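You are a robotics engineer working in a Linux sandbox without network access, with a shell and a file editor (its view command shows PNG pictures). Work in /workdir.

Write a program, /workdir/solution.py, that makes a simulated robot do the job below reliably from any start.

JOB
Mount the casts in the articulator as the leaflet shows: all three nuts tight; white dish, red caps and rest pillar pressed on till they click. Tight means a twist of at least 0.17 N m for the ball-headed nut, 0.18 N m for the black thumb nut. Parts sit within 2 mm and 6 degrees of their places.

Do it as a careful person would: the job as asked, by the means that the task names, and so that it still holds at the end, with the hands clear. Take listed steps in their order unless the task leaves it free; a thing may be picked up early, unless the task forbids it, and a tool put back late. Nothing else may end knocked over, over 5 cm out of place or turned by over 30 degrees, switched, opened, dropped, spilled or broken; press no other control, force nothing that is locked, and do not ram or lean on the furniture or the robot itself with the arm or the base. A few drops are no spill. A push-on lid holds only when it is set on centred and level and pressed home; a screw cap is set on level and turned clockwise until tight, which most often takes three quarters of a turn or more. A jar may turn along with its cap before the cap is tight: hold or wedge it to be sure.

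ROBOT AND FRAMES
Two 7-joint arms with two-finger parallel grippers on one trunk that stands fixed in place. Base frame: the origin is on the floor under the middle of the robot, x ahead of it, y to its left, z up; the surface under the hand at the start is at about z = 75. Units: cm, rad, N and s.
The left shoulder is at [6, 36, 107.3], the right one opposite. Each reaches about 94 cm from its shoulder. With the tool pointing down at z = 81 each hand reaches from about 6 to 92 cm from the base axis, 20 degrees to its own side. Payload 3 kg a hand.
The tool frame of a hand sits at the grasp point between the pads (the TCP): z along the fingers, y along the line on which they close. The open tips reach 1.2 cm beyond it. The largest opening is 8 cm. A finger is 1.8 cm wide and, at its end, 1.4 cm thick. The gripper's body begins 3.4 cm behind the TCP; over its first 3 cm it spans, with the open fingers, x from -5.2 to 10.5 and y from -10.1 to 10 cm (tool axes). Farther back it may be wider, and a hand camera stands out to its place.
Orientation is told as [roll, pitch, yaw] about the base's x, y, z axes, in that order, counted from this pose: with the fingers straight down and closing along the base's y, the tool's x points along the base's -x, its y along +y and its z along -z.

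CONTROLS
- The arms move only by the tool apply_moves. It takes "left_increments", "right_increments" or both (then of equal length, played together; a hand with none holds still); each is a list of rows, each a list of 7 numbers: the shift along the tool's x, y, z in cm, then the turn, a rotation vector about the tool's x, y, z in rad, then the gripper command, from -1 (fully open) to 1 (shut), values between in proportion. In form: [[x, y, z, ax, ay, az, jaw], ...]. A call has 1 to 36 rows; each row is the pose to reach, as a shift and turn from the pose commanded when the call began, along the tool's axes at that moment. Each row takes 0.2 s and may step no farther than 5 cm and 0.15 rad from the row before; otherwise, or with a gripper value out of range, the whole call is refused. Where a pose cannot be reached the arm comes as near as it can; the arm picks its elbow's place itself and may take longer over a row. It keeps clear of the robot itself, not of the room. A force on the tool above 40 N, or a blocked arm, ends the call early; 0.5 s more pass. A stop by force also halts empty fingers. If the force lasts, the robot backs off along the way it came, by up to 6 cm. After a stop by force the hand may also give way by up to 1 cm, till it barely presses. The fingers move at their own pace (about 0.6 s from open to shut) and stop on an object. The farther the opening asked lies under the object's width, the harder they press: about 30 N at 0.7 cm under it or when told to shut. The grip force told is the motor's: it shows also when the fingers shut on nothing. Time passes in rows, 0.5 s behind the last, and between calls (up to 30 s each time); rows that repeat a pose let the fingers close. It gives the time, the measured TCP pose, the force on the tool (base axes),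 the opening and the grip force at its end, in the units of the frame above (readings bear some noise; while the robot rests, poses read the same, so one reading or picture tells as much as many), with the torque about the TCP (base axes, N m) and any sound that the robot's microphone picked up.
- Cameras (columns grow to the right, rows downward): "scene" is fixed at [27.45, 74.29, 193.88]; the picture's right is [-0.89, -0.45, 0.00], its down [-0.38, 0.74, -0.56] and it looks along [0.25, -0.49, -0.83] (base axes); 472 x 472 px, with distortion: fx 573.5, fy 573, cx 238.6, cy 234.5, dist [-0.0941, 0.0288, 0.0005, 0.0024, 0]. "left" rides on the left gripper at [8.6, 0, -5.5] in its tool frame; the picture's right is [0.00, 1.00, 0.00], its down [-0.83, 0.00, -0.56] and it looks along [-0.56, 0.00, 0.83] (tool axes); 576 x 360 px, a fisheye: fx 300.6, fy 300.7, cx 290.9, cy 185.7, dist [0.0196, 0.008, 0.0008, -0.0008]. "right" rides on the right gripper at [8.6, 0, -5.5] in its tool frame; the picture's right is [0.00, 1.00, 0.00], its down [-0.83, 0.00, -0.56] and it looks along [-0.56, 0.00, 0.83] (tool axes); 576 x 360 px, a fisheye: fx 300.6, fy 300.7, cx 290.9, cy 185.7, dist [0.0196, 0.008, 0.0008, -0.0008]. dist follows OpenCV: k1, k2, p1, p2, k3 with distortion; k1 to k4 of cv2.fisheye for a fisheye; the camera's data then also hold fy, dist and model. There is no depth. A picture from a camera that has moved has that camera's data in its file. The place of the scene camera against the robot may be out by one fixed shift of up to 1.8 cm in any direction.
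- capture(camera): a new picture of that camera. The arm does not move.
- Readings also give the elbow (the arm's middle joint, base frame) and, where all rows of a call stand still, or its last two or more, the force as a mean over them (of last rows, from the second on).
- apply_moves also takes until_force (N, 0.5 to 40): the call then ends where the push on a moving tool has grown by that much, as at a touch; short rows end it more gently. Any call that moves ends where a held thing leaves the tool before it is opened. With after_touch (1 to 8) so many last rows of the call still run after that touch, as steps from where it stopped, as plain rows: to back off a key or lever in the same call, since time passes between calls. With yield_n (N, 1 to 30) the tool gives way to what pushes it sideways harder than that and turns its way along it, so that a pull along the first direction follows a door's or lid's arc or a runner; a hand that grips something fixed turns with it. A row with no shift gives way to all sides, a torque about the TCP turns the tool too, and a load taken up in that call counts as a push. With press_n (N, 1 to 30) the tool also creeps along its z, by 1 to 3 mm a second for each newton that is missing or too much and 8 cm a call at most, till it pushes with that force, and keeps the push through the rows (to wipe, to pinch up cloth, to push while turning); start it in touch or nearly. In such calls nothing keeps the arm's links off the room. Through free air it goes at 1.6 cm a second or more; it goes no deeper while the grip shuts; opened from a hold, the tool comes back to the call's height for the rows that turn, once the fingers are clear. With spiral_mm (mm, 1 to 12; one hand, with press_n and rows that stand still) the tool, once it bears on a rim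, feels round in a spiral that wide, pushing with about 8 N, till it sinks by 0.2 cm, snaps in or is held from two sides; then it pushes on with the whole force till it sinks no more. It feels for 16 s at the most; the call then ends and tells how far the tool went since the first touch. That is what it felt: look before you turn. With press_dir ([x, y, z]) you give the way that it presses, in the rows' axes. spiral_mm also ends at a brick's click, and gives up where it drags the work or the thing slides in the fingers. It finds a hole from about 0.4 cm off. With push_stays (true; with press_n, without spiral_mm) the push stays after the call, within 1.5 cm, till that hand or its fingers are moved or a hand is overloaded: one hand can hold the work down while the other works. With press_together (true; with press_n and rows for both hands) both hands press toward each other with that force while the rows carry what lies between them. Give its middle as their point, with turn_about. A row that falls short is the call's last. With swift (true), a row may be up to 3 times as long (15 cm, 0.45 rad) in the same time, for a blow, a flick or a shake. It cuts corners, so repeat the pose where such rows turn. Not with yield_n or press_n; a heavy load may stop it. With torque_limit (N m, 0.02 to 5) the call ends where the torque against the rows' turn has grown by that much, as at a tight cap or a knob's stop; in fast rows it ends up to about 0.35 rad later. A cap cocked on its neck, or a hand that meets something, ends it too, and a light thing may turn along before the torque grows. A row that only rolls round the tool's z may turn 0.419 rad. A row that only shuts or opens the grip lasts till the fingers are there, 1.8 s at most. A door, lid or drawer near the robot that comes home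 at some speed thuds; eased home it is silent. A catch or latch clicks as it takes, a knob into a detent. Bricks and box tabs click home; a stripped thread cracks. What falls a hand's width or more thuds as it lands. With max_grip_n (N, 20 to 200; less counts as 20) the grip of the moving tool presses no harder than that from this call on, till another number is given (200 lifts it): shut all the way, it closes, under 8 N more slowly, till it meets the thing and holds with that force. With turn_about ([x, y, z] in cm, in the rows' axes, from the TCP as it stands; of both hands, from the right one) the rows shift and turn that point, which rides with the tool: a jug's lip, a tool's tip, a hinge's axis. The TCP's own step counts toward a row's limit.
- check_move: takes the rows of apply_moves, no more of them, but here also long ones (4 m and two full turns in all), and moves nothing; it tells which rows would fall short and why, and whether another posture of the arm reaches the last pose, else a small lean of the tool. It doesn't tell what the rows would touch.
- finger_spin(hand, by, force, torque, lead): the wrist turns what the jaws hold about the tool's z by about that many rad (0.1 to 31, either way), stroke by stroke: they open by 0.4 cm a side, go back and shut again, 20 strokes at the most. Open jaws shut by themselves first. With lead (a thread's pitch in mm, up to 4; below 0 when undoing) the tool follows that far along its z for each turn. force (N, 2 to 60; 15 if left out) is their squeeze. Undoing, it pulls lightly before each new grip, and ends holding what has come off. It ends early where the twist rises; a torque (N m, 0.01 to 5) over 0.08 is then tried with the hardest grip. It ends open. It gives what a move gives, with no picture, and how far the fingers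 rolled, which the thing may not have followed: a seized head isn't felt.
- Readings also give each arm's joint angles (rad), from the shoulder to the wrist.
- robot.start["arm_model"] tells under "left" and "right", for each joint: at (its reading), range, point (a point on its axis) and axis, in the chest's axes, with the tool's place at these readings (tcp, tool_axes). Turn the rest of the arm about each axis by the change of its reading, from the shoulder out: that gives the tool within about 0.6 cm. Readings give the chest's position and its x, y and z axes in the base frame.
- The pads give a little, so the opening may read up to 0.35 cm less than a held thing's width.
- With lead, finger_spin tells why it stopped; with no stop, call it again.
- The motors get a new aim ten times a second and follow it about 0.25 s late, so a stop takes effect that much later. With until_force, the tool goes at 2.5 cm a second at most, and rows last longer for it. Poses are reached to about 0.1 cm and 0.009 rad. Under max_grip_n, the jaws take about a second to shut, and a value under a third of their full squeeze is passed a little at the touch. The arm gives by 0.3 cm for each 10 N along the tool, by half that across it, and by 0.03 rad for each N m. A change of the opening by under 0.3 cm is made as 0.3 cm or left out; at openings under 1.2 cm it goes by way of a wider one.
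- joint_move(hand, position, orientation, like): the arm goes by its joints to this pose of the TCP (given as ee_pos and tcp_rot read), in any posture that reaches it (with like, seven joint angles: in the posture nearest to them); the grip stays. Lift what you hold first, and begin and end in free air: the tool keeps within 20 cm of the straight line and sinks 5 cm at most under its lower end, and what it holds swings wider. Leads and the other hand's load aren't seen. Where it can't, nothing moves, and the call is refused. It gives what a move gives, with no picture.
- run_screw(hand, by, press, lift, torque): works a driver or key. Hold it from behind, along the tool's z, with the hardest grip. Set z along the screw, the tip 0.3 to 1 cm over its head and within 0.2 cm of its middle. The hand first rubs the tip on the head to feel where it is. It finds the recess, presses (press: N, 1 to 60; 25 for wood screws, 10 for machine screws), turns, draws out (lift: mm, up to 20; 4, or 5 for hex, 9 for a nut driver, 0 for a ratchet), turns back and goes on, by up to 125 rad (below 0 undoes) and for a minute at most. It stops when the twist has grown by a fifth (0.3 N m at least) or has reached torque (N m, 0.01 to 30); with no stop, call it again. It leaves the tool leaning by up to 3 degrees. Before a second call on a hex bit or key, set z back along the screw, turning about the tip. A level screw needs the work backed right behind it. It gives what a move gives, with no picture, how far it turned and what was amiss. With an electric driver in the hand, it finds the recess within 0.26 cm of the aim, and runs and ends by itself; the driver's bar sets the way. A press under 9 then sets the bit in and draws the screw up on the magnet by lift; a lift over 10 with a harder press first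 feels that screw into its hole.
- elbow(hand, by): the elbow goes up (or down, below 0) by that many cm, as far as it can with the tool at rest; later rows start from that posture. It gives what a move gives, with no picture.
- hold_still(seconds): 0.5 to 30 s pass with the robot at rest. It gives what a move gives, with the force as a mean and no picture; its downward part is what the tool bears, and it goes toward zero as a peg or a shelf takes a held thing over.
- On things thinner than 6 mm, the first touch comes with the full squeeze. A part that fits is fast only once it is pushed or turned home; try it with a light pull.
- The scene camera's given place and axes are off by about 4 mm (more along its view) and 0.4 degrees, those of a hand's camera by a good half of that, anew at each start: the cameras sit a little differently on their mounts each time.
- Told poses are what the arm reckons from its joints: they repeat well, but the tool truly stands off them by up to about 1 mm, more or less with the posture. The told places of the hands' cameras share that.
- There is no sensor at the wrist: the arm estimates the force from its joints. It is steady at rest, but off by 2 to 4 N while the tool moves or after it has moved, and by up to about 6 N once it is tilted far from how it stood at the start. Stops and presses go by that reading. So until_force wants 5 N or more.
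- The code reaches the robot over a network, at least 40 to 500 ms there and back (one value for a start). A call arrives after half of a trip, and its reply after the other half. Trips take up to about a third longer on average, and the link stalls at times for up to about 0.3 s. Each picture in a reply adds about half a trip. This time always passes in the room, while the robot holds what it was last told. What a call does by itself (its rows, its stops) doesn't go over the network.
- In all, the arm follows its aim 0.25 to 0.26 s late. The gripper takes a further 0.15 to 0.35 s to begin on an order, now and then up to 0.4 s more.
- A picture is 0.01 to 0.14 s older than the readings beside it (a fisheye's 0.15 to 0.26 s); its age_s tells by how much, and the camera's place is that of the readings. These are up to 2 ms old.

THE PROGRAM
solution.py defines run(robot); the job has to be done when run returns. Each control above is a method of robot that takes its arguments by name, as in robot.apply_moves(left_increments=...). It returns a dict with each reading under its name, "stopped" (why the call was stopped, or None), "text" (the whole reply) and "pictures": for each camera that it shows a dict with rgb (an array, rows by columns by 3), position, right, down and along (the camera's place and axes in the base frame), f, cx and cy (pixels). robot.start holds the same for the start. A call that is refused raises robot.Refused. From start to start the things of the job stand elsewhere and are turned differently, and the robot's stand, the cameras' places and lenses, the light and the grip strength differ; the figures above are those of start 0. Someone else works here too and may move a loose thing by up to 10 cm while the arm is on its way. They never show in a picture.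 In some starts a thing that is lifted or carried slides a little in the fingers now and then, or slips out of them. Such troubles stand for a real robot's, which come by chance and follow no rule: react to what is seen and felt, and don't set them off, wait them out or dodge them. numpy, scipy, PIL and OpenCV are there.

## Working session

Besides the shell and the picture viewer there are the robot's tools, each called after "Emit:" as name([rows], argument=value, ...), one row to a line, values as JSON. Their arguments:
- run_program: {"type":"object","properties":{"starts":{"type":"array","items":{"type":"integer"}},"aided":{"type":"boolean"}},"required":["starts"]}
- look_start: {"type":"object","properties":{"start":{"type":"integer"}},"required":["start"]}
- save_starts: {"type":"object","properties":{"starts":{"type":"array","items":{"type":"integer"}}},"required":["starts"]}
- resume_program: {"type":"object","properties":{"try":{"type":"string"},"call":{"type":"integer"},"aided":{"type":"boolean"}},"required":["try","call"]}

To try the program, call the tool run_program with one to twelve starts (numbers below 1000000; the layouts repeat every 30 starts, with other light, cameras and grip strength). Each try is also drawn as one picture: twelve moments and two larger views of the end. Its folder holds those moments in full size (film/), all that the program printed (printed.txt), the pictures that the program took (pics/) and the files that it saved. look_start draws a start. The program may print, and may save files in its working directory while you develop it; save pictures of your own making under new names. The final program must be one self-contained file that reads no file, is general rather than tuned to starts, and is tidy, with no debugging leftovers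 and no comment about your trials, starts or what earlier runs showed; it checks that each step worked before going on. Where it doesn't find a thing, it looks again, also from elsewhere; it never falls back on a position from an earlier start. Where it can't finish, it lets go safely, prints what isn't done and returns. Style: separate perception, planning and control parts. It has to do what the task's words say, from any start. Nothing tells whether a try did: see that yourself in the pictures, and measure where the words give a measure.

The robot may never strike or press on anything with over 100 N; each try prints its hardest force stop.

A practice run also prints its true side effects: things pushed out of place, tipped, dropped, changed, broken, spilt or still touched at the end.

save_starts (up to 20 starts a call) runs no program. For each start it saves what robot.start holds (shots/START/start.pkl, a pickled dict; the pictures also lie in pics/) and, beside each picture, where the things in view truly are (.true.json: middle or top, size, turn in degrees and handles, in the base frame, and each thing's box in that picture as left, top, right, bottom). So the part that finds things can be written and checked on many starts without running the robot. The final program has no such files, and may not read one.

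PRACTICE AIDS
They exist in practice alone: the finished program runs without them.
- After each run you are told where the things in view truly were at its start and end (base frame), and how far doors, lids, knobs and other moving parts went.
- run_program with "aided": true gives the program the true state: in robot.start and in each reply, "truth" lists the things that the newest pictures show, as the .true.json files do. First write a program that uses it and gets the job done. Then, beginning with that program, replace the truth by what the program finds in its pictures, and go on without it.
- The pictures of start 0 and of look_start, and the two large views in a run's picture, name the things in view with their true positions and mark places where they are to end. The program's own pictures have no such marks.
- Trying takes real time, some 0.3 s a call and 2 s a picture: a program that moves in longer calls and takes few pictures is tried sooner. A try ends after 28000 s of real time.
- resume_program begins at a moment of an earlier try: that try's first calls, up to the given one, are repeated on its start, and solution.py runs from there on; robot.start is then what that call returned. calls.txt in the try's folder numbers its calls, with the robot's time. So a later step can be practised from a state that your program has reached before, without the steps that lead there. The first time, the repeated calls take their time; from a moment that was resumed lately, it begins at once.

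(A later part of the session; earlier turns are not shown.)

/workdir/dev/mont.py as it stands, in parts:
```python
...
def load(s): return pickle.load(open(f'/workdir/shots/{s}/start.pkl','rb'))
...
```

View /workdir/view/scenes0.png

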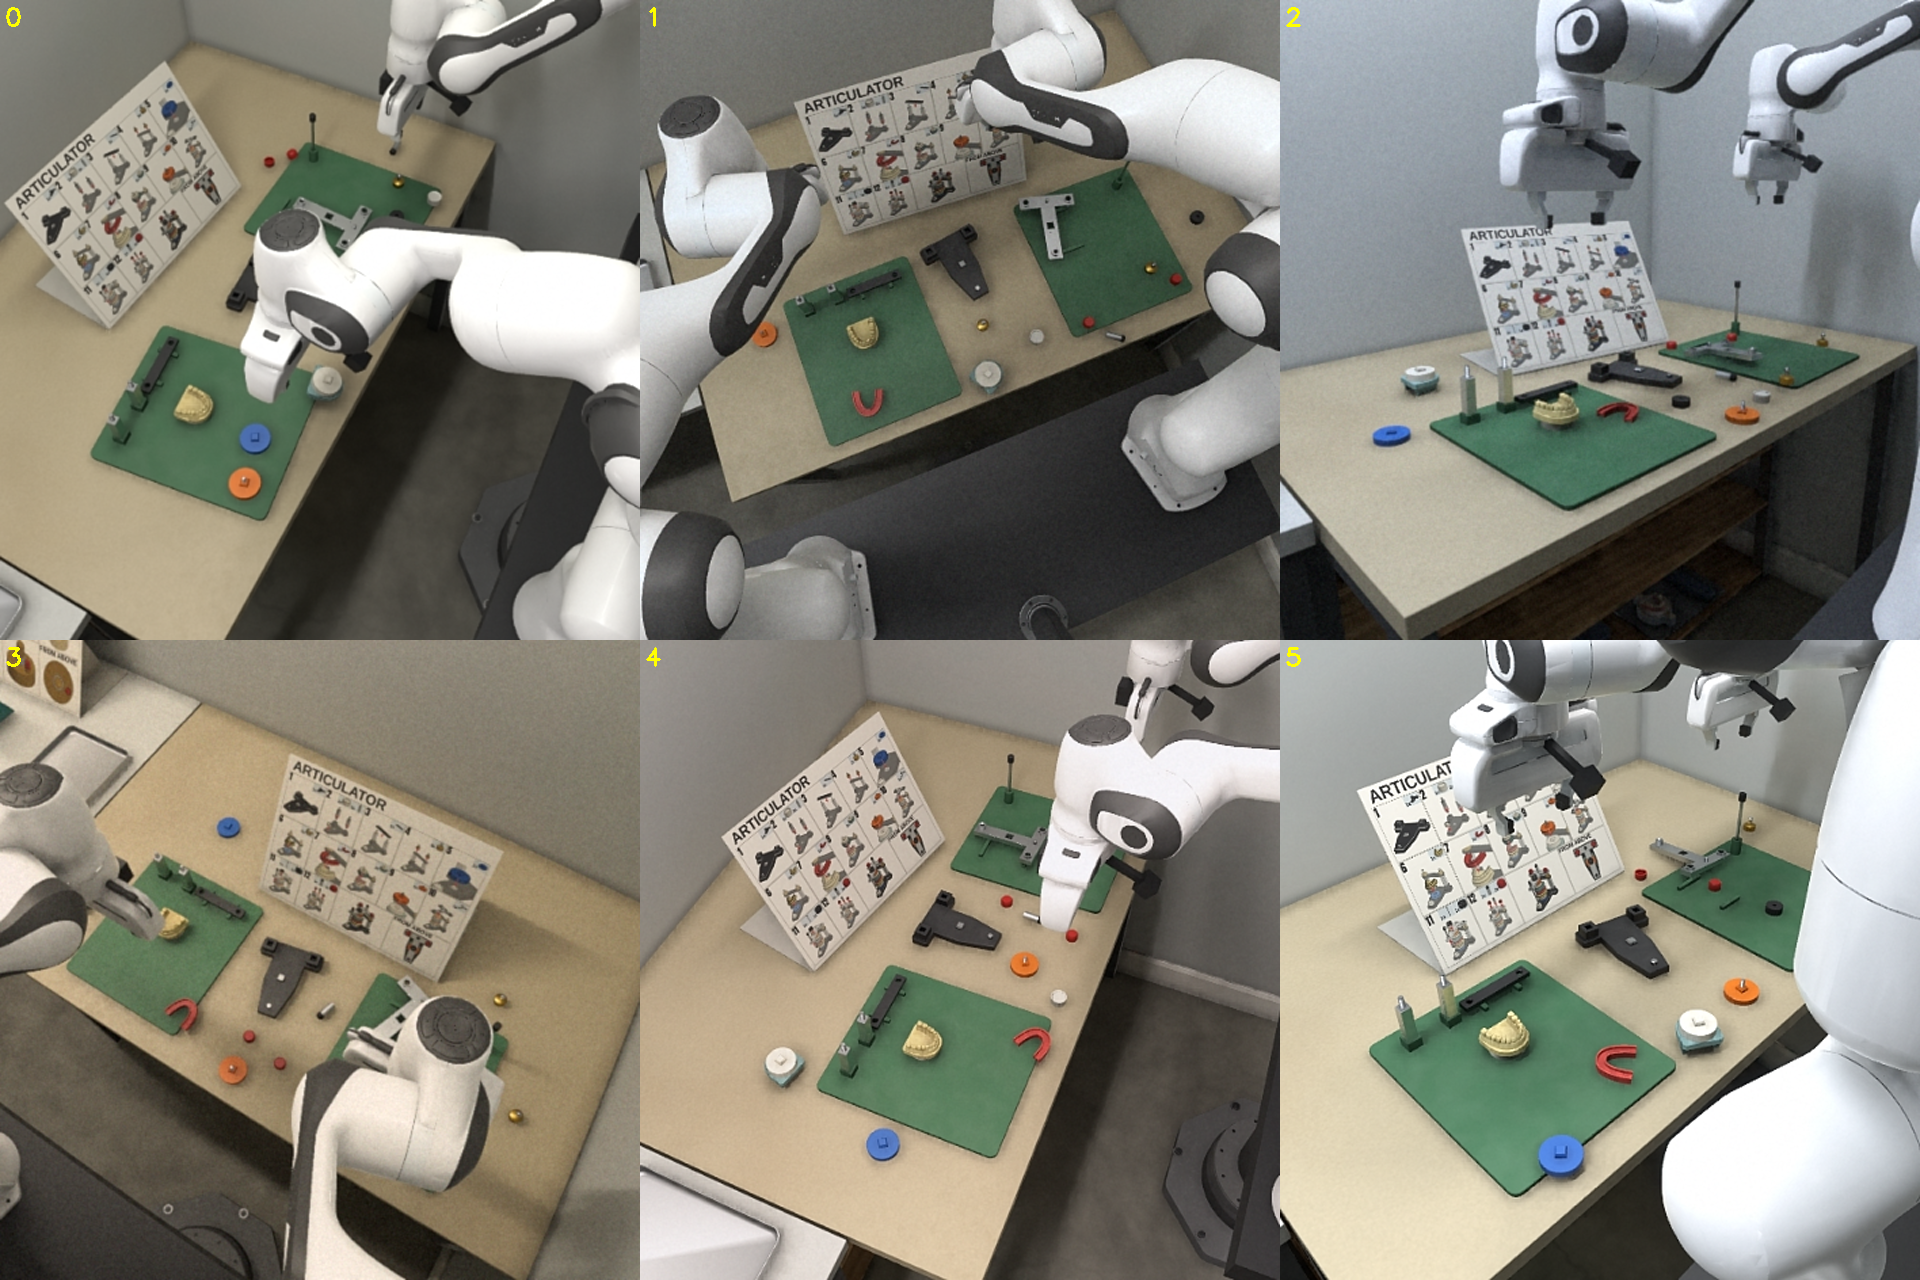

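View /workdir/view/scenes6.png

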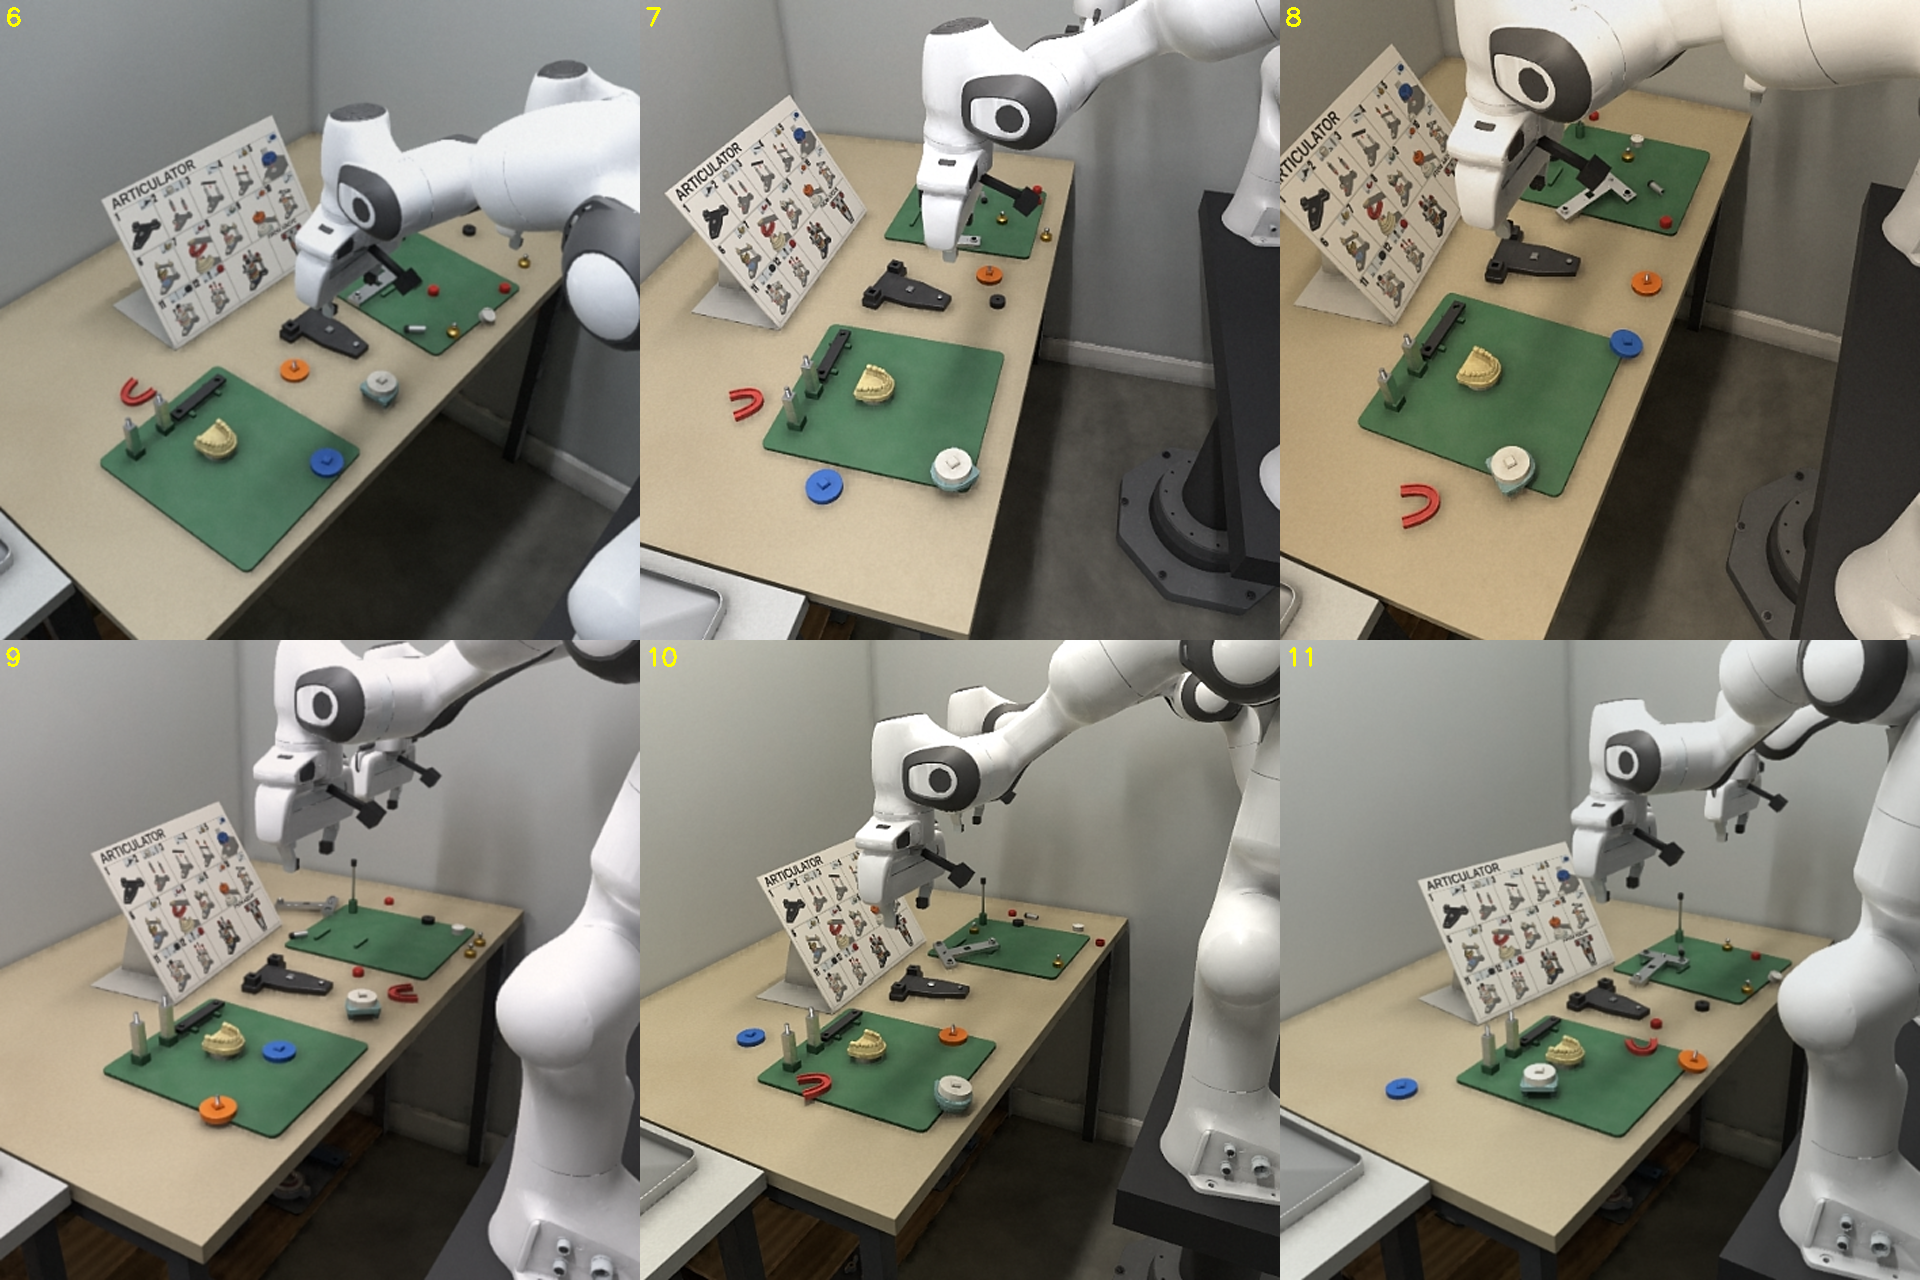

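```bash
cd /workdir; cat > dev/truth.py <<'E'
import json, numpy as np
def truth(s):
    out=[]
    for c in ('scene','left','right'):
        for t in json.load(open(f'/workdir/shots/{s}/pics/000_{c}.true.json'))['things']:
            if not any(o['name']==t['name'] and o['centre']==t['centre'] for o in out): out.append(t)
    return out
if __name__=='__main__':
    names={}
    for s in range(30):
        for t in truth(s): names.setdefault(t['name'],[]).append((s,t))
    for n,l in names.items():
        print(n,len(l),{tuple(t['size']) for s,t in l}, {k for s,t in l for k in t})
        print('   ',' | '.join(f"{s}:{t['centre'][0]:.0f},{t['centre'][1]:.0f},{t['foot_top_z'][0]} y{t['yaw']:.0f}"+(f" t{t['tilt']}" if t['tilt'] else '') for s,t in l))
E
python3 dev/truth.py
```

```text
lower articulator frame 30 {(12.8, 15.1, 3.1)} {'tilt', 'foot_top_z', 'centre', 'yaw', 'name', 'size', 'box'}
    0:73,4,75.0 y-85 | 1:52,-12,75.0 y-81 | 2:68,8,75.0 y-78 | 3:65,9,75.0 y-80 | 4:77,8,75.0 y-92 | 5:56,1,75.0 y-103 | 6:74,6,75.0 y-90 | 7:74,10,75.0 y-99 | 8:70,-2,75.0 y-82 | 9:65,-3,75.0 y-84 | 10:66,9,75.0 y-80 | 11:61,-1,75.0 y-96 | 12:62,8,75.0 y-77 | 13:70,7,75.0 y-98 | 14:70,-2,75.0 y-99 | 15:70,-4,75.0 y-90 | 16:52,-2,75.0 y-98 | 17:72,-3,75.0 y-80 | 18:72,8,75.0 y-75 | 19:70,-4,75.0 y-81 | 20:66,-4,75.0 y-97 | 21:70,-12,75.0 y-78 | 22:54,4,75.0 y-93 | 23:50,-3,75.0 y-86 | 24:52,-2,75.0 y-87 | 25:71,8,75.0 y-98 | 26:62,7,75.0 y-93 | 27:68,1,75.0 y-102 | 28:73,3,75.0 y-101 | 29:73,-5,75.0 y-94
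square post 60 {(1.6, 1.6, 8.6)} {'tilt', 'foot_top_z', 'centre', 'yaw', 'name', 'size', 'box'}
    0:81,42,75.9 y-83 | 0:82,35,75.9 y-83 | 1:55,21,75.9 y-89 | 1:55,15,75.9 y-89 | 2:70,42,75.9 y-90 | 2:70,35,75.9 y-90 | 3:72,43,75.9 y-90 | 3:72,36,75.9 y-90 | 4:82,43,75.9 y-90 | 4:82,36,75.9 y-90 | 5:62,38,75.9 y-90 | 5:62,32,75.9 y-90 | 6:80,47,75.9 y-88 | 6:80,41,75.9 y-88 | 7:82,44,75.9 y-89 | 7:82,38,75.9 y-89 | 8:78,33,75.9 y-90 | 8:78,26,75.9 y-90 | 9:71,32,75.9 y-90 | 9:71,26,75.9 y-90 | 10:72,47,75.9 y-89 | 10:72,40,75.9 y-89 | 11:66,32,75.9 y-88 | 11:66,26,75.9 y-88 | 12:67,44,75.9 y-95 | 12:67,38,75.9 y-95 | 13:77,42,75.9 y-92 | 13:77,36,75.9 y-92 | 14:78,35,75.9 y-93 | 14:78,29,75.9 y-93 | 15:78,34,75.9 y-95 | 15:77,27,75.9 y-95 | 16:55,36,75.9 y-91 | 16:55,30,75.9 y-91 | 17:77,31,75.9 y-89 | 17:77,25,75.9 y-89 | 18:78,42,75.9 y-93 | 18:78,36,75.9 y-93 | 19:79,32,75.9 y-94 | 19:78,26,75.9 y-94 | 20:78,33,75.9 y-90 | 20:78,26,75.9 y-90 | 21:75,28,75.9 y-85 | 21:76,21,75.9 y-85 | 22:61,37,75.9 y-89 | 22:61,30,75.9 y-89 | 23:56,33,75.9 y-88 | 23:57,26,75.9 y-88 | 24:55,34,75.9 y-86 | 24:55,28,75.9 y-86 | 25:75,44,75.9 y-87 | 25:75,38,75.9 y-87 | 26:65,47,75.9 y-83 | 26:65,40,75.9 y-83 | 27:78,38,75.9 y-90 | 27:78,32,75.9 y-90 | 28:77,36,75.9 y-93 | 28:76,29,75.9 y-93 | 29:83,33,75.9 y-89 | 29:83,26,75.9 y-89
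cross brace 30 {(11.6, 2.0, 0.8)} {'tilt', 'foot_top_z', 'centre', 'yaw', 'name', 'size', 'box'}
    0:83,27,76.6 y-83 | 1:55,7,76.6 y-89 | 2:70,27,76.6 y-90 | 3:72,28,76.6 y-90 | 4:82,28,76.6 y-90 | 5:62,24,76.6 y-90 | 6:80,33,76.6 y-88 | 7:82,30,76.6 y-89 | 8:78,18,76.6 y-90 | 9:71,18,76.6 y-90 | 10:72,32,76.6 y-89 | 11:66,18,76.6 y-88 | 12:66,30,76.6 y-95 | 13:76,28,76.6 y-92 | 14:77,21,76.6 y-93 | 15:77,19,76.6 y-95 | 16:55,22,76.6 y-91 | 17:77,17,76.6 y-89 | 18:78,28,76.6 y-93 | 19:78,18,76.6 y-94 | 20:78,18,76.6 y-90 | 21:76,13,76.6 y-85 | 22:61,22,76.6 y-89 | 23:57,18,76.6 y-88 | 24:56,20,76.6 y-86 | 25:76,30,76.6 y-87 | 26:66,32,76.6 y-83 | 27:78,24,76.6 y-90 | 28:76,21,76.6 y-93 | 29:83,18,76.6 y-89
blue mounting plate 30 {(5.2, 5.2, 1.6)} {'tilt', 'foot_top_z', 'centre', 'yaw', 'name', 'size', 'box'}
    0:61,32,75.8 y30 | 1:75,21,75.0 y100 | 2:74,52,75.0 y67 | 3:90,39,75.0 y-175 | 4:72,52,75.0 y-55 | 5:35,36,75.8 y45 | 6:55,29,75.8 y-166 | 7:74,53,75.0 y-120 | 8:50,11,75.0 y-60 t15 | 9:53,20,75.8 y-90 | 10:86,42,75.0 y97 | 11:75,44,75.0 y130 | 12:84,42,75.0 y-76 | 13:94,39,75.0 y-89 | 14:60,22,75.8 y99 | 15:69,15,75.8 y26 | 16:73,32,75.0 y176 | 17:70,35,75.8 y41 | 18:68,49,74.9 y-106 t13 | 19:48,20,74.8 y-134 t10 | 20:88,35,75.0 y-28 | 21:89,29,75.0 y73 | 22:54,48,75.0 y87 | 23:56,48,75.0 y129 | 24:71,38,75.0 y87 | 25:86,50,75.0 y-86 | 26:65,18,75.0 y-175 | 27:83,38,74.9 y160 t10 | 28:68,39,75.8 y18 | 29:56,33,75.8 y176
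yellow mounted cast 30 {(5.8, 5.7, 3.7)} {'tilt', 'foot_top_z', 'centre', 'yaw', 'name', 'size', 'box'}
    0:73,32,75.8 y-83 | 1:46,12,75.8 y-89 | 2:60,33,75.8 y-90 | 3:63,34,75.8 y-90 | 4:73,34,75.8 y-90 | 5:53,29,75.8 y-90 | 6:71,38,75.8 y-88 | 7:72,35,75.8 y-89 | 8:68,24,75.8 y-90 | 9:61,24,75.8 y-90 | 10:63,38,75.8 y-89 | 11:56,23,75.8 y-88 | 12:57,36,75.8 y-95 | 13:67,33,75.8 y-92 | 14:68,27,75.8 y-93 | 15:67,26,75.8 y-95 | 16:46,28,75.8 y-91 | 17:67,22,75.8 y-89 | 18:68,34,75.8 y-93 | 19:68,24,75.8 y-94 | 20:68,24,75.8 y-90 | 21:66,18,75.8 y-85 | 22:51,27,75.8 y-89 | 23:47,23,75.8 y-88 | 24:46,25,75.8 y-86 | 25:66,35,75.8 y-87 | 26:56,37,75.8 y-83 | 27:68,29,75.8 y-90 | 28:66,27,75.8 y-93 | 29:73,23,75.8 y-89
red wax bite 30 {(5.9, 5.0, 1.1)} {'tilt', 'foot_top_z', 'centre', 'yaw', 'name', 'size', 'box'}
    0:59,6,75.0 y-149 | 1:33,16,75.8 y-106 | 2:57,24,75.8 y17 | 3:50,21,75.8 y79 | 4:56,26,75.8 y-21 | 5:40,21,75.8 y126 | 6:91,39,75.0 y-173 | 7:92,42,75.0 y-51 | 8:66,45,75.0 y-56 | 9:46,-9,75.0 y127 | 10:65,49,75.8 y-39 | 11:48,12,75.8 y-145 | 12:40,6,75.0 y-54 | 13:66,50,74.8 y107 t8 | 14:49,17,75.0 y57 t12 | 15:53,-3,75.0 y-128 | 16:34,39,75.8 y82 | 17:51,31,75.8 y-44 | 18:49,32,75.0 y41 t9 | 19:68,43,75.0 y-67 | 20:49,34,75.0 y167 t11 | 21:52,2,75.0 y83 t11 | 22:36,33,75.8 y171 | 23:38,11,75.8 y13 | 24:38,12,75.8 y85 | 25:56,9,75.0 y-81 | 26:46,29,75.8 y168 | 27:53,4,75.0 y-177 | 28:57,6,75.0 y178 | 29:57,-9,75.0 y136
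blue mounted cast 30 {(5.8, 5.7, 4.3)} {'tilt', 'foot_top_z', 'centre', 'yaw', 'name', 'size', 'box'}
    0:55,18,74.9 y-80 t14 | 1:29,-8,75.0 y29 | 2:90,39,75.0 y-2 | 3:58,55,75.0 y-88 | 4:93,47,75.0 y77 | 5:36,10,75.0 y60 | 6:58,11,75.0 y-2 | 7:57,48,75.8 y143 | 8:56,37,75.8 y-38 | 9:49,0,75.0 y36 | 10:43,44,74.9 y-149 t13 | 11:55,32,75.8 y30 | 12:37,42,74.7 y-118 t11 | 13:50,44,75.8 y99 | 14:77,52,75.0 y168 | 15:50,20,75.8 y79 | 16:48,43,74.9 y49 t10 | 17:55,17,75.8 y106 | 18:51,22,75.8 y-72 | 19:70,9,74.9 y120 t13 | 20:51,-5,75.0 y-50 | 21:63,4,75.8 y174 | 22:36,11,74.7 y-31 t11 | 23:31,18,75.8 y114 | 24:28,11,74.8 y-90 t11 | 25:68,50,74.8 y-28 t14 | 26:62,53,74.7 y-152 t11 | 27:54,39,75.8 y-170 | 28:54,24,75.8 y158 | 29:63,44,75.0 y152
orange mounting plate 30 {(5.2, 5.2, 2.9)} {'tilt', 'foot_top_z', 'centre', 'yaw', 'name', 'size', 'box'}
    0:59,39,75.8 y-74 | 1:54,32,75.0 y93 | 2:44,10,75.0 y-62 | 3:45,7,75.0 y11 | 4:63,10,75.0 y36 | 5:38,-3,75.0 y-99 | 6:73,17,75.0 y172 | 7:61,0,75.0 y7 | 8:51,-4,75.0 y34 | 9:52,37,75.8 y65 | 10:52,26,75.8 y106 | 11:38,12,74.7 y120 t15 | 12:46,16,75.0 y2 | 13:64,22,75.8 y-177 | 14:61,42,75.0 y90 t14 | 15:53,40,75.8 y-91 | 16:30,-1,75.0 y-39 | 17:62,36,75.8 y94 | 18:68,26,75.8 y119 | 19:55,38,75.8 y-87 | 20:60,43,75.0 y39 | 21:56,38,75.0 y52 | 22:50,20,75.8 y-15 | 23:34,36,75.8 y155 | 24:38,-4,75.0 y-174 | 25:51,29,75.8 y125 | 26:82,34,75.0 y63 | 27:87,49,75.0 y92 | 28:66,20,75.8 y9 | 29:58,17,75.8 y168
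upper articulator frame 30 {(11.8, 14.3, 2.0)} {'tilt', 'foot_top_z', 'centre', 'yaw', 'name', 'size', 'box'}
    0:72,-16,75.8 y91 t6 | 1:53,-32,75.7 y-105 t5 | 2:62,-13,75.8 y-100 t6 | 3:69,-15,76.6 y-111 | 4:78,-18,75.8 y90 t7 | 5:69,-27,74.7 y89 t6 | 6:76,-11,75.8 y176 | 7:72,-14,75.8 y7 t8 | 8:68,-20,74.7 y154 t11 | 9:84,-39,74.6 y113 t5 | 10:67,-11,75.1 y-46 t8 | 11:63,-20,75.4 y179 t6 | 12:65,-16,76.6 y-84 | 13:73,-11,75.2 y69 t8 | 14:54,3,75.0 y-3 | 15:66,-22,75.5 y-169 t9 | 16:51,-30,75.8 y-102 t5 | 17:67,-22,75.8 y95 t7 | 18:88,-26,75.0 y85 | 19:70,-23,76.6 y-90 | 20:71,-21,76.6 y-103 | 21:51,-14,75.0 y-5 | 22:45,-16,75.8 y113 | 23:68,-41,74.7 y161 t5 | 24:51,-20,75.0 y112 t8 | 25:71,-15,76.6 y-90 | 26:66,-16,76.6 y8 | 27:68,-18,75.4 y-3 t8 | 28:73,-15,75.7 y-117 t4 | 29:74,-28,76.6 y-44
incisal pin 30 {(1.4, 1.4, 12.6)} {'tilt', 'foot_top_z', 'centre', 'yaw', 'name', 'size', 'box'}
    0:82,-30,75.8 y-90 | 1:58,-50,75.8 y-90 | 2:72,-30,75.8 y-90 | 3:72,-30,75.8 y-90 | 4:82,-30,75.8 y-90 t1 | 5:62,-36,75.8 y-90 | 6:82,-28,75.8 y-94 t1 | 7:82,-30,75.8 y-90 | 8:78,-40,75.8 y-90 | 9:72,-40,75.8 y-90 | 10:72,-30,75.8 y-90 | 11:66,-40,75.8 y-94 t1 | 12:68,-30,75.8 y-90 | 13:78,-30,75.8 y-90 | 14:78,-36,75.8 y-90 | 15:78,-40,75.8 y-90 | 16:58,-40,75.8 y-90 | 17:77,-40,75.8 y-90 t1 | 18:76,-29,75.8 y-93 t1 | 19:77,-38,75.8 y-90 t1 | 20:77,-38,75.8 y-89 t1 | 21:75,-46,75.8 y-91 t2 | 22:61,-35,75.8 y-93 t1 | 23:58,-40,75.8 y-90 | 24:58,-40,75.8 y-90 | 25:77,-30,75.8 y-90 t1 | 26:68,-28,75.8 y-87 t1 | 27:78,-37,75.8 y-93 t1 | 28:78,-35,75.8 y-90 t1 | 29:82,-40,75.8 y-90
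ball-headed nut 60 {(2.5, 2.5, 2.9)} {'tilt', 'foot_top_z', 'centre', 'yaw', 'name', 'size', 'box'}
    0:53,-22,75.0 y112 | 0:63,-32,75.8 y-71 | 1:37,-48,75.8 y-1 | 1:39,-11,75.0 y62 | 2:55,-39,75.0 y153 | 2:47,-8,75.8 y-16 | 3:64,-42,75.0 y77 | 3:83,-30,75.0 y-70 | 4:62,-31,75.8 y82 | 4:62,-42,75.0 y65 | 5:39,-44,75.0 y117 | 5:67,-47,75.0 y-5 | 6:57,-9,75.8 y-97 | 6:57,-38,75.0 y-164 | 7:62,-19,75.8 y105 | 7:52,-16,75.0 y-58 | 8:65,-36,75.8 y29 | 8:94,-37,75.0 y100 | 9:42,-39,75.0 y100 | 9:41,-33,75.0 y138 | 10:72,-24,75.8 y24 | 10:46,-13,75.8 y-136 | 11:41,-21,75.8 y7 | 11:54,-42,75.8 y22 | 12:50,8,75.0 y-32 | 12:36,-18,73.7 y-67 t116 | 13:67,-42,75.0 y-29 | 13:80,-26,75.8 y-1 | 14:84,-6,75.0 y75 | 14:79,-21,75.8 y-81 | 15:46,-24,73.9 y81 t116 | 15:48,-36,74.8 y-47 t23 | 16:32,-16,74.8 y-57 t29 | 16:26,-14,75.0 y106 | 17:49,-25,74.7 y-133 t30 | 17:56,-19,75.8 y-26 | 18:52,-25,75.8 y94 | 18:55,-41,75.0 y40 | 19:59,-32,75.8 y-161 | 19:60,-22,75.8 y-179 | 20:93,-37,75.0 y92 | 20:72,-42,75.8 y96 | 21:57,-28,75.8 y170 | 21:65,-56,75.0 y35 | 22:32,-5,75.0 y83 | 22:82,-27,75.0 y-128 | 23:30,-36,75.8 y-144 | 23:56,-47,75.0 y-110 | 24:32,-33,75.8 y-145 | 24:42,-45,75.8 y-5 | 25:69,-42,75.0 y60 | 25:50,-23,75.8 y138 | 26:51,7,75.0 y-20 | 26:54,-38,75.0 y90 | 27:59,-38,75.8 y-104 | 27:53,-21,75.8 y-12 | 28:70,-46,75.0 y-132 | 28:78,-28,75.8 y36 | 29:62,-16,75.0 y-85 t26 | 29:55,-40,75.8 y170
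black thumb nut 30 {(3.0, 3.0, 1.3)} {'tilt', 'foot_top_z', 'centre', 'yaw', 'name', 'size', 'box'}
    0:60,-23,75.8 y75 | 1:44,-64,75.0 y-80 | 2:54,13,75.0 y148 | 3:53,-24,75.8 y101 | 4:54,-30,74.8 y-111 t27 | 5:46,-24,75.8 y164 | 6:72,-41,75.0 y-20 | 7:58,8,75.0 y105 | 8:80,-31,75.8 y165 | 9:55,-43,75.8 y69 | 10:64,-34,75.8 y161 | 11:46,-10,75.0 y160 | 12:48,-2,75.0 y63 | 13:51,-28,75.8 y116 | 14:62,-47,75.0 y-67 | 15:82,1,75.0 y144 | 16:56,-12,75.0 y0 | 17:60,1,75.0 y152 | 18:70,-29,75.8 y-92 | 19:57,-8,75.0 y-117 | 20:49,-34,74.7 y129 t28 | 21:54,-41,75.8 y92 | 22:38,-40,74.8 y57 t22 | 23:27,-22,75.0 y-78 | 24:37,-12,75.0 y-37 | 25:59,-15,75.8 y-136 | 26:40,-20,75.8 y-160 | 27:70,-42,74.7 y-54 t32 | 28:56,-26,75.8 y98 | 29:54,-30,74.7 y67 t32
white incisal dish 30 {(2.8, 2.8, 1.4)} {'tilt', 'foot_top_z', 'centre', 'yaw', 'name', 'size', 'box'}
    0:55,-31,75.8 y64 | 1:33,-20,75.0 y-92 | 2:46,2,75.0 y31 | 3:57,-33,75.8 y5 | 4:55,16,75.0 y2 | 5:33,-26,75.0 y26 | 6:54,-18,75.0 y-92 t30 | 7:84,-37,75.0 y-48 | 8:65,-42,75.8 y-160 | 9:47,-41,75.8 y106 | 10:49,-39,75.0 y55 | 11:38,-31,74.8 y-23 t25 | 12:41,-12,75.8 y-107 | 13:87,-32,75.0 y-160 | 14:51,-39,75.8 y171 | 15:81,-34,75.8 y-41 | 16:49,-41,75.8 y-109 | 17:52,-10,75.0 y-147 | 18:51,2,75.0 y-29 | 19:53,2,75.0 y83 | 20:73,-50,75.0 y-162 | 21:74,-35,75.8 y22 | 22:51,-46,75.0 y177 | 23:37,-45,74.8 y22 t30 | 24:31,4,75.0 y-84 | 25:64,-3,75.0 y152 | 26:44,5,75.0 y-179 | 27:53,-2,75.0 y128 | 28:73,-39,75.8 y-137 | 29:58,2,75.0 y-163
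red joint cap 30 {(2.3, 2.3, 1.4)} {'tilt', 'foot_top_z', 'centre', 'yaw', 'name', 'size', 'box'}
    0:87,-30,75.0 y87 t27 | 1:33,-52,75.8 y128 | 2:75,-11,75.8 y70 | 3:52,8,75.0 y-88 | 4:57,1,75.0 y-35 | 5:70,-16,75.0 y48 t180 | 6:56,-27,75.8 y-67 | 7:56,-29,75.8 y-171 | 8:52,-19,75.8 y38 | 9:69,-52,75.0 y177 | 10:69,-42,75.0 y-145 | 11:50,2,75.0 y-2 | 12:78,-34,75.0 y124 | 13:60,-34,75.8 y103 | 14:58,-18,75.8 y45 | 15:66,-36,75.8 y-54 | 16:27,-32,75.0 y171 | 17:62,-51,75.0 y17 | 18:64,-33,74.8 y-19 t33 | 19:88,-38,75.0 y-69 | 20:58,-21,75.8 y76 | 21:79,-37,75.8 y71 | 22:66,-15,75.8 y-164 | 23:60,-16,74.9 y100 t29 | 24:34,-25,75.8 y-169 | 25:52,-19,75.8 y-174 | 26:49,-33,75.8 y12 | 27:57,-29,75.8 y32 | 28:60,-1,75.0 y-12 | 29:68,-46,74.8 y-63 t29
```

```bash
cd /workdir; cat > dev/base.py <<'E'
import os, sys, pickle, time
import numpy as np, cv2
from scipy.spatial.transform import Rotation as Rot

DOWN = np.diag([-1.0, 1.0, -1.0])
CAM_POS = np.array([8.6, 0, -5.5])
CAM_ROT = np.array([[0, 1, 0], [-0.8268, 0, -0.5625], [-0.5625, 0, 0.8268]]).T

def rpy_to_R(rpy): return Rot.from_euler('xyz', rpy).as_matrix() @ DOWN
def R_to_rpy(R): return Rot.from_matrix(R @ DOWN).as_euler('xyz')
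def Rz(a): return Rot.from_euler('z', a).as_matrix()
def unit(v): v = np.asarray(v, float); return v / np.linalg.norm(v)

def cam_pose(target, dist, az, el):
    """tool pose so that the camera looks at target from dist, heading az, elevation el (deg, 90 = straight down)"""
    az, el = np.radians(az), np.radians(el)
    along = np.array([np.cos(az) * np.cos(el), np.sin(az) * np.cos(el), -np.sin(el)])
    right = np.array([-np.sin(az), np.cos(az), 0])
    Rc = np.stack([right, np.cross(along, right), along], 1)
    R = Rc @ CAM_ROT.T
    R = Rot.from_matrix(R).as_matrix()
    return np.asarray(target, float) - dist * along - R @ CAM_POS, R

class Arm:
    def __init__(self, robot, name, log):
        self.robot, self.name, self.log = robot, name, log
        self.read(robot.start)
        self.p, self.R, self.jaw = self.mp.copy(), self.mR.copy(), -1.0
    def read(self, r):
        self.last = r
        self.mp = np.array(r[self.name + '_ee_pos']); self.mR = rpy_to_R(r[self.name + '_tcp_rot'])
    def go(self, p, R=None, jaw=None, step=4.0, turn=0.13, hold=0, **kw):
        R = self.R if R is None else R
        jaw = self.jaw if jaw is None else jaw
        p = np.asarray(p, float)
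        d = p - self.p; w = Rot.from_matrix(self.R.T @ R).as_rotvec()
        n = max(1, int(np.ceil(max(np.linalg.norm(d) / step, np.linalg.norm(w) / turn))))
        poses = [(self.p + d * i / n, self.R @ Rot.from_rotvec(w * i / n).as_matrix()) for i in range(1, n + 1)]
        poses += [poses[-1]] * hold
        for k in range(0, len(poses), 36):
            rows = [list(self.R.T @ (a - self.p)) + list(Rot.from_matrix(self.R.T @ b).as_rotvec()) + [jaw] for a, b in poses[k:k + 36]]
            r = self.robot.apply_moves(**{self.name + '_increments': [[float(x) for x in q] for q in rows]}, **kw)
            self.read(r); self.p, self.R = poses[k:k + 36][-1]; self.jaw = jaw
            if r['stopped']:
                print('stopped', r['stopped']); self.p, self.R = self.mp.copy(), self.mR.copy(); break
        return r
    def snap(self, tag=''):
        r = self.robot.capture(camera=self.name)
        pic = dict(r['pictures'][self.name]); pic['tag'] = tag; pic['hand'] = self.name
        pic['tcp'] = self.mp.copy(); pic['R'] = self.mR.copy(); pic['truth'] = r.get('truth')
        pic['width'] = self.last[self.name + '_gripper_width']
        self.log.append(pic); return pic
E
cat dev/base.py > solution.py; cat >> solution.py <<'E'

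def run(robot):
    print(os.getcwd(), os.listdir('.'), os.path.exists('/workdir/dev'), sys.version, os.cpu_count())
    print([a for a in dir(robot) if not a.startswith('_')])
    log = []
    L, Rr = Arm(robot, 'left', log), Arm(robot, 'right', log)
    r = Rr.go([45, -45, 105])
    print(r['text']); print(r.keys(), r['pictures'].keys())
    for y in (0, -12, -22):
        p, R = cam_pose([68, y, 86], 26, 0, 35)
        r = L.go(p, R); print(p, L.mp, r['text'][:300]); L.snap('leaf')
    pickle.dump(log, open('log.pkl', 'wb'))
E
```

```text
(no output)
```

Emit:
run_program(starts=[1], aided=true)

```text
start 1: the program ran to its end; ended at 7 s after 7 calls; force stops 0; side effects: none; picture: runs/004_start1/film.png
truly, at the start (base frame, cm): lower articulator frame middle [52.3, -11.8, 76.5], turned -81.0 degrees; square post middle [55.3, 21.2, 80.2], turned -89.0 degrees; square post middle [55.4, 14.7, 80.2], turned -89.0 degrees; cross brace middle [55.4, 6.7, 77.0], turned -89.0 degrees; blue mounting plate middle [74.9, 20.8, 75.8], turned 100.0 degrees; yellow mounted cast middle [45.6, 12.1, 77.6], turned -89.0 degrees; red wax bite middle [32.6, 16.0, 76.3], turned -106.0 degrees; blue mounted cast middle [29.0, -7.9, 77.1], turned 29.0 degrees; orange mounting plate middle [54.1, 31.6, 76.4], turned 93.0 degrees; upper articulator frame middle [53.3, -32.3, 77.4], turned -105.0 degrees; incisal pin middle [57.5, -50.5, 82.1], turned -90.0 degrees; ball-headed nut middle [37.1, -48.3, 77.2], turned -1.0 degrees; ball-headed nut middle [39.1, -10.9, 76.4], turned 62.0 degrees; black thumb nut middle [44.1, -63.8, 75.6], turned -80.0 degrees; white incisal dish middle [32.6, -19.9, 75.7], turned -92.0 degrees; red joint cap middle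 [32.9, -52.0, 76.5], turned 128.0 degrees
truly, at the end (base frame, cm): lower articulator frame middle [52.3, -11.8, 76.5], turned -81.0 degrees; square post middle [55.3, 21.2, 80.2], turned -89.0 degrees; square post middle [55.4, 14.7, 80.2], turned -89.0 degrees; cross brace middle [55.4, 6.7, 77.0], turned -89.0 degrees; blue mounting plate middle [74.9, 20.8, 75.8], turned 100.0 degrees; yellow mounted cast middle [45.6, 12.1, 77.6], turned -89.0 degrees; red wax bite middle [32.6, 16.0, 76.3], turned -106.0 degrees; blue mounted cast middle [29.0, -7.9, 77.1], turned 29.0 degrees; orange mounting plate middle [54.1, 31.6, 76.4], turned 93.0 degrees; upper articulator frame middle [53.3, -32.3, 77.4], turned -105.0 degrees; incisal pin middle [57.5, -50.5, 82.1], turned -90.0 degrees; ball-headed nut middle [37.1, -48.3, 77.2], turned -1.0 degrees; ball-headed nut middle [39.1, -10.9, 76.4], turned 62.0 degrees; black thumb nut middle [44.1, -63.8, 75.6], turned -80.0 degrees; white incisal dish middle [32.6, -19.9, 75.7], turned -92.0 degrees; red joint cap middle [32.9, -52.0, 76.5], turned 128.0 degrees
/workdir/runs/004_start1 ['.link', 'solution.py', 'printed.txt', 'pics'] True 3.13.15 (main, Aug  5 2026, 12:25:43) [GCC 15.3.0] 2
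['Refused', 'start']
t: 2.0
left_ee_pos: [58.87, 17.48, 105.73]
left_tcp_rot: [0.0, 0.0, 0.002]
left_force: [-0.4, -0.6, 0.7]
left_moment: [-0.09, -0.05, -0.04]
left_gripper_width: 7.99
left_finger_force: 0.1
left_joint angles: [0.222, 0.051, 0.117, 2.042, -0.007, 1.049, 0.344]
left_elbow: [15.29, 32.89, 138.4]
right_ee_pos: [44.95, -44.99, 104.99]
right_tcp_rot: [0.002, -0.003, 0.0]
right_force: [-0.2, 0.2, 0.7]
right_moment: [0.03, 0.09, -0.03]
right_gripper_width: 7.99
right_finger_force: 0.0
right_joint angles: [-0.093, -0.435, -0.131, 2.571, -0.061, 0.998, -0.178]
right_elbow: [0.11, -36.5, 139.39]
right joints allow a turn about the tool's z of: [3.142, -4.189]
chest position: [-0.01, 0.0, 107.32]
chest axes: [[1.0, -0.0001, 0.0], [0.0001, 1.0, 0.0], [0.0, 0.0, 1.0]]
dict_keys(['stopped', 'text', 't', 'left_ee_pos', 'left_tcp_rot', 'left_force', 'left_moment', 'left_gripper_width', 'left_finger_force', 'left_joint angles', 'left_elbow', 'right_ee_pos', 'right_tcp_rot', 'right_force', 'right_moment', 'right_gripper_width', 'right_finger_force', 'right_joint angles', 'right_elbow', "right joints allow a turn about the tool's z of", 'chest position', 'chest axes', 'truth', 'pictures']) dict_keys([])
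[56.69358698  0.         98.82035125] [ 5.669e+01 -9.000e-02  9.882e+01] t: 3.8
left_ee_pos: [56.69, -0.09, 98.82]
left_tcp_rot: [0.0, -0.363, 0.004]
left_force: [0.5, 1.1, 0.8]
left_moment: [-0.09, 0.06, -0.01]
left_gripper_width: 7.99
left_finger_force: 0.0
left_joint angles: [0.456, 0.209, 0.19, 2.112, -0.475, 0.579, 1.009]
left_elbow: [18.32, 28.2, 136.52]
right_ee_p
[ 56.69358698 -12.          98.82035125] [ 56.64 -12.09  98.75] t: 5.2
left_ee_pos: [56.64, -12.09, 98.75]
left_tcp_rot: [0.001, -0.361, 0.003]
left_force: [-0.5, -0.2, 0.7]
left_moment: [0.07, 0.0, 0.02]
left_gripper_width: 7.99
left_finger_force: 0.0
left_joint angles: [0.606, 0.438, 0.218, 1.766, -0.52, 0.757, 1.145]
left_elbow: [22.02, 22.8, 132.51]
right_ee
[ 56.69358698 -22.          98.82035125] [ 56.67 -22.04  98.86] t: 6.6
left_ee_pos: [56.67, -22.04, 98.86]
left_tcp_rot: [0.001, -0.361, 0.003]
left_force: [-0.4, -0.4, 0.1]
left_moment: [-0.02, -0.13, -0.03]
left_gripper_width: 7.99
left_finger_force: 0.0
left_joint angles: [0.744, 0.682, 0.218, 1.365, -0.527, 0.941, 1.183]
left_elbow: [24.13, 17.0, 126.79]
rig
```

```bash
cd /workdir; ls -la runs/004_start1 runs/004_start1/pics runs/004_start1/film; cat runs/004_start1/calls.txt | cut -c1-200; python3 -c "
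import cv2,glob
fs=sorted(glob.glob('runs/004_start1/pics/*left.png'))[1:]
import numpy as np
cv2.imwrite('view/a.png',np.vstack([cv2.resize(cv2.imread(f),None,fx=1.6,fy=1.6,interpolation=cv2.INTER_CUBIC) for f in fs]))
"
```

```text
runs/004_start1:
total 2656
drwxr-xr-x 4 agent agent    4096 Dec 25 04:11 .
drwxr-xr-x 4 agent agent    4096 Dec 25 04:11 ..
-rw-r--r-- 1 agent agent     128 Jan  1  1970 calls.txt
drwxr-xr-x 2 agent agent    4096 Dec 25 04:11 film
-rw-r--r-- 1 agent agent  812879 Jan  1  1970 film.png
-rw-r--r-- 1 agent agent 1875000 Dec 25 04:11 log.pkl
drwxr-xr-x 2 agent agent    4096 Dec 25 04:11 pics
-rw-r--r-- 1 agent agent    2457 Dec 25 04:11 printed.txt
-rw-r--r-- 1 agent agent    3325 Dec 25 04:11 solution.py

runs/004_start1/film:
total 2132
drwxr-xr-x 2 agent agent   4096 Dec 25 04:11 .
drwxr-xr-x 4 agent agent   4096 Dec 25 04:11 ..
-rw-r--r-- 1 agent agent 184704 Jan  1  1970 00_0s.png
-rw-r--r-- 1 agent agent 184704 Jan  1  1970 01_0s.png
-rw-r--r-- 1 agent agent 184704 Jan  1  1970 02_0s.png
-rw-r--r-- 1 agent agent 173765 Jan  1  1970 03_5s.png
-rw-r--r-- 1 agent agent 173765 Jan  1  1970 04_5s.png
-rw-r--r-- 1 agent agent 173765 Jan  1  1970 05_5s.png
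-rw-r--r-- 1 agent agent 173765 Jan  1  1970 06_5s.png
-rw-r--r-- 1 agent agent 173765 Jan  1  1970 07_5s.png
-rw-r--r-- 1 agent agent 173765 Jan  1  1970 08_5s.png
-rw-r--r-- 1 agent agent 183074 Jan  1  1970 09_7s.png
-rw-r--r-- 1 agent agent 183074 Jan  1  1970 10_7s.png
-rw-r--r-- 1 agent agent 183074 Jan  1  1970 11_7s.png

runs/004_start1/pics:
total 1740
drwxr-xr-x 2 agent agent   4096 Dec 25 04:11 .
drwxr-xr-x 4 agent agent   4096 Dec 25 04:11 ..
-rw-r--r-- 1 agent agent    267 Jan  1  1970 000_left.json
-rw-r--r-- 1 agent agent 274972 Jan  1  1970 000_left.png
-rw-r--r-- 1 agent agent    270 Jan  1  1970 000_right.json
-rw-r--r-- 1 agent agent 256769 Jan  1  1970 000_right.png
-rw-r--r-- 1 agent agent    274 Jan  1  1970 000_scene.json
-rw-r--r-- 1 agent agent 358619 Jan  1  1970 000_scene.png
-rw-r--r-- 1 agent agent    268 Jan  1  1970 003_left.json
-rw-r--r-- 1 agent agent 285902 Jan  1  1970 003_left.png
-rw-r--r-- 1 agent agent    270 Jan  1  1970 006_left.json
-rw-r--r-- 1 agent agent 281163 Jan  1  1970 006_left.png
-rw-r--r-- 1 agent agent    267 Jan  1  1970 008_left.json
-rw-r--r-- 1 agent agent 279709 Jan  1  1970 008_left.png
1 2.0 s apply_moves
2 3.8 s apply_moves
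3 3.9 s capture
4 5.2 s apply_moves
5 5.3 s capture
6 6.6 s apply_moves
7 6.7 s capture
```

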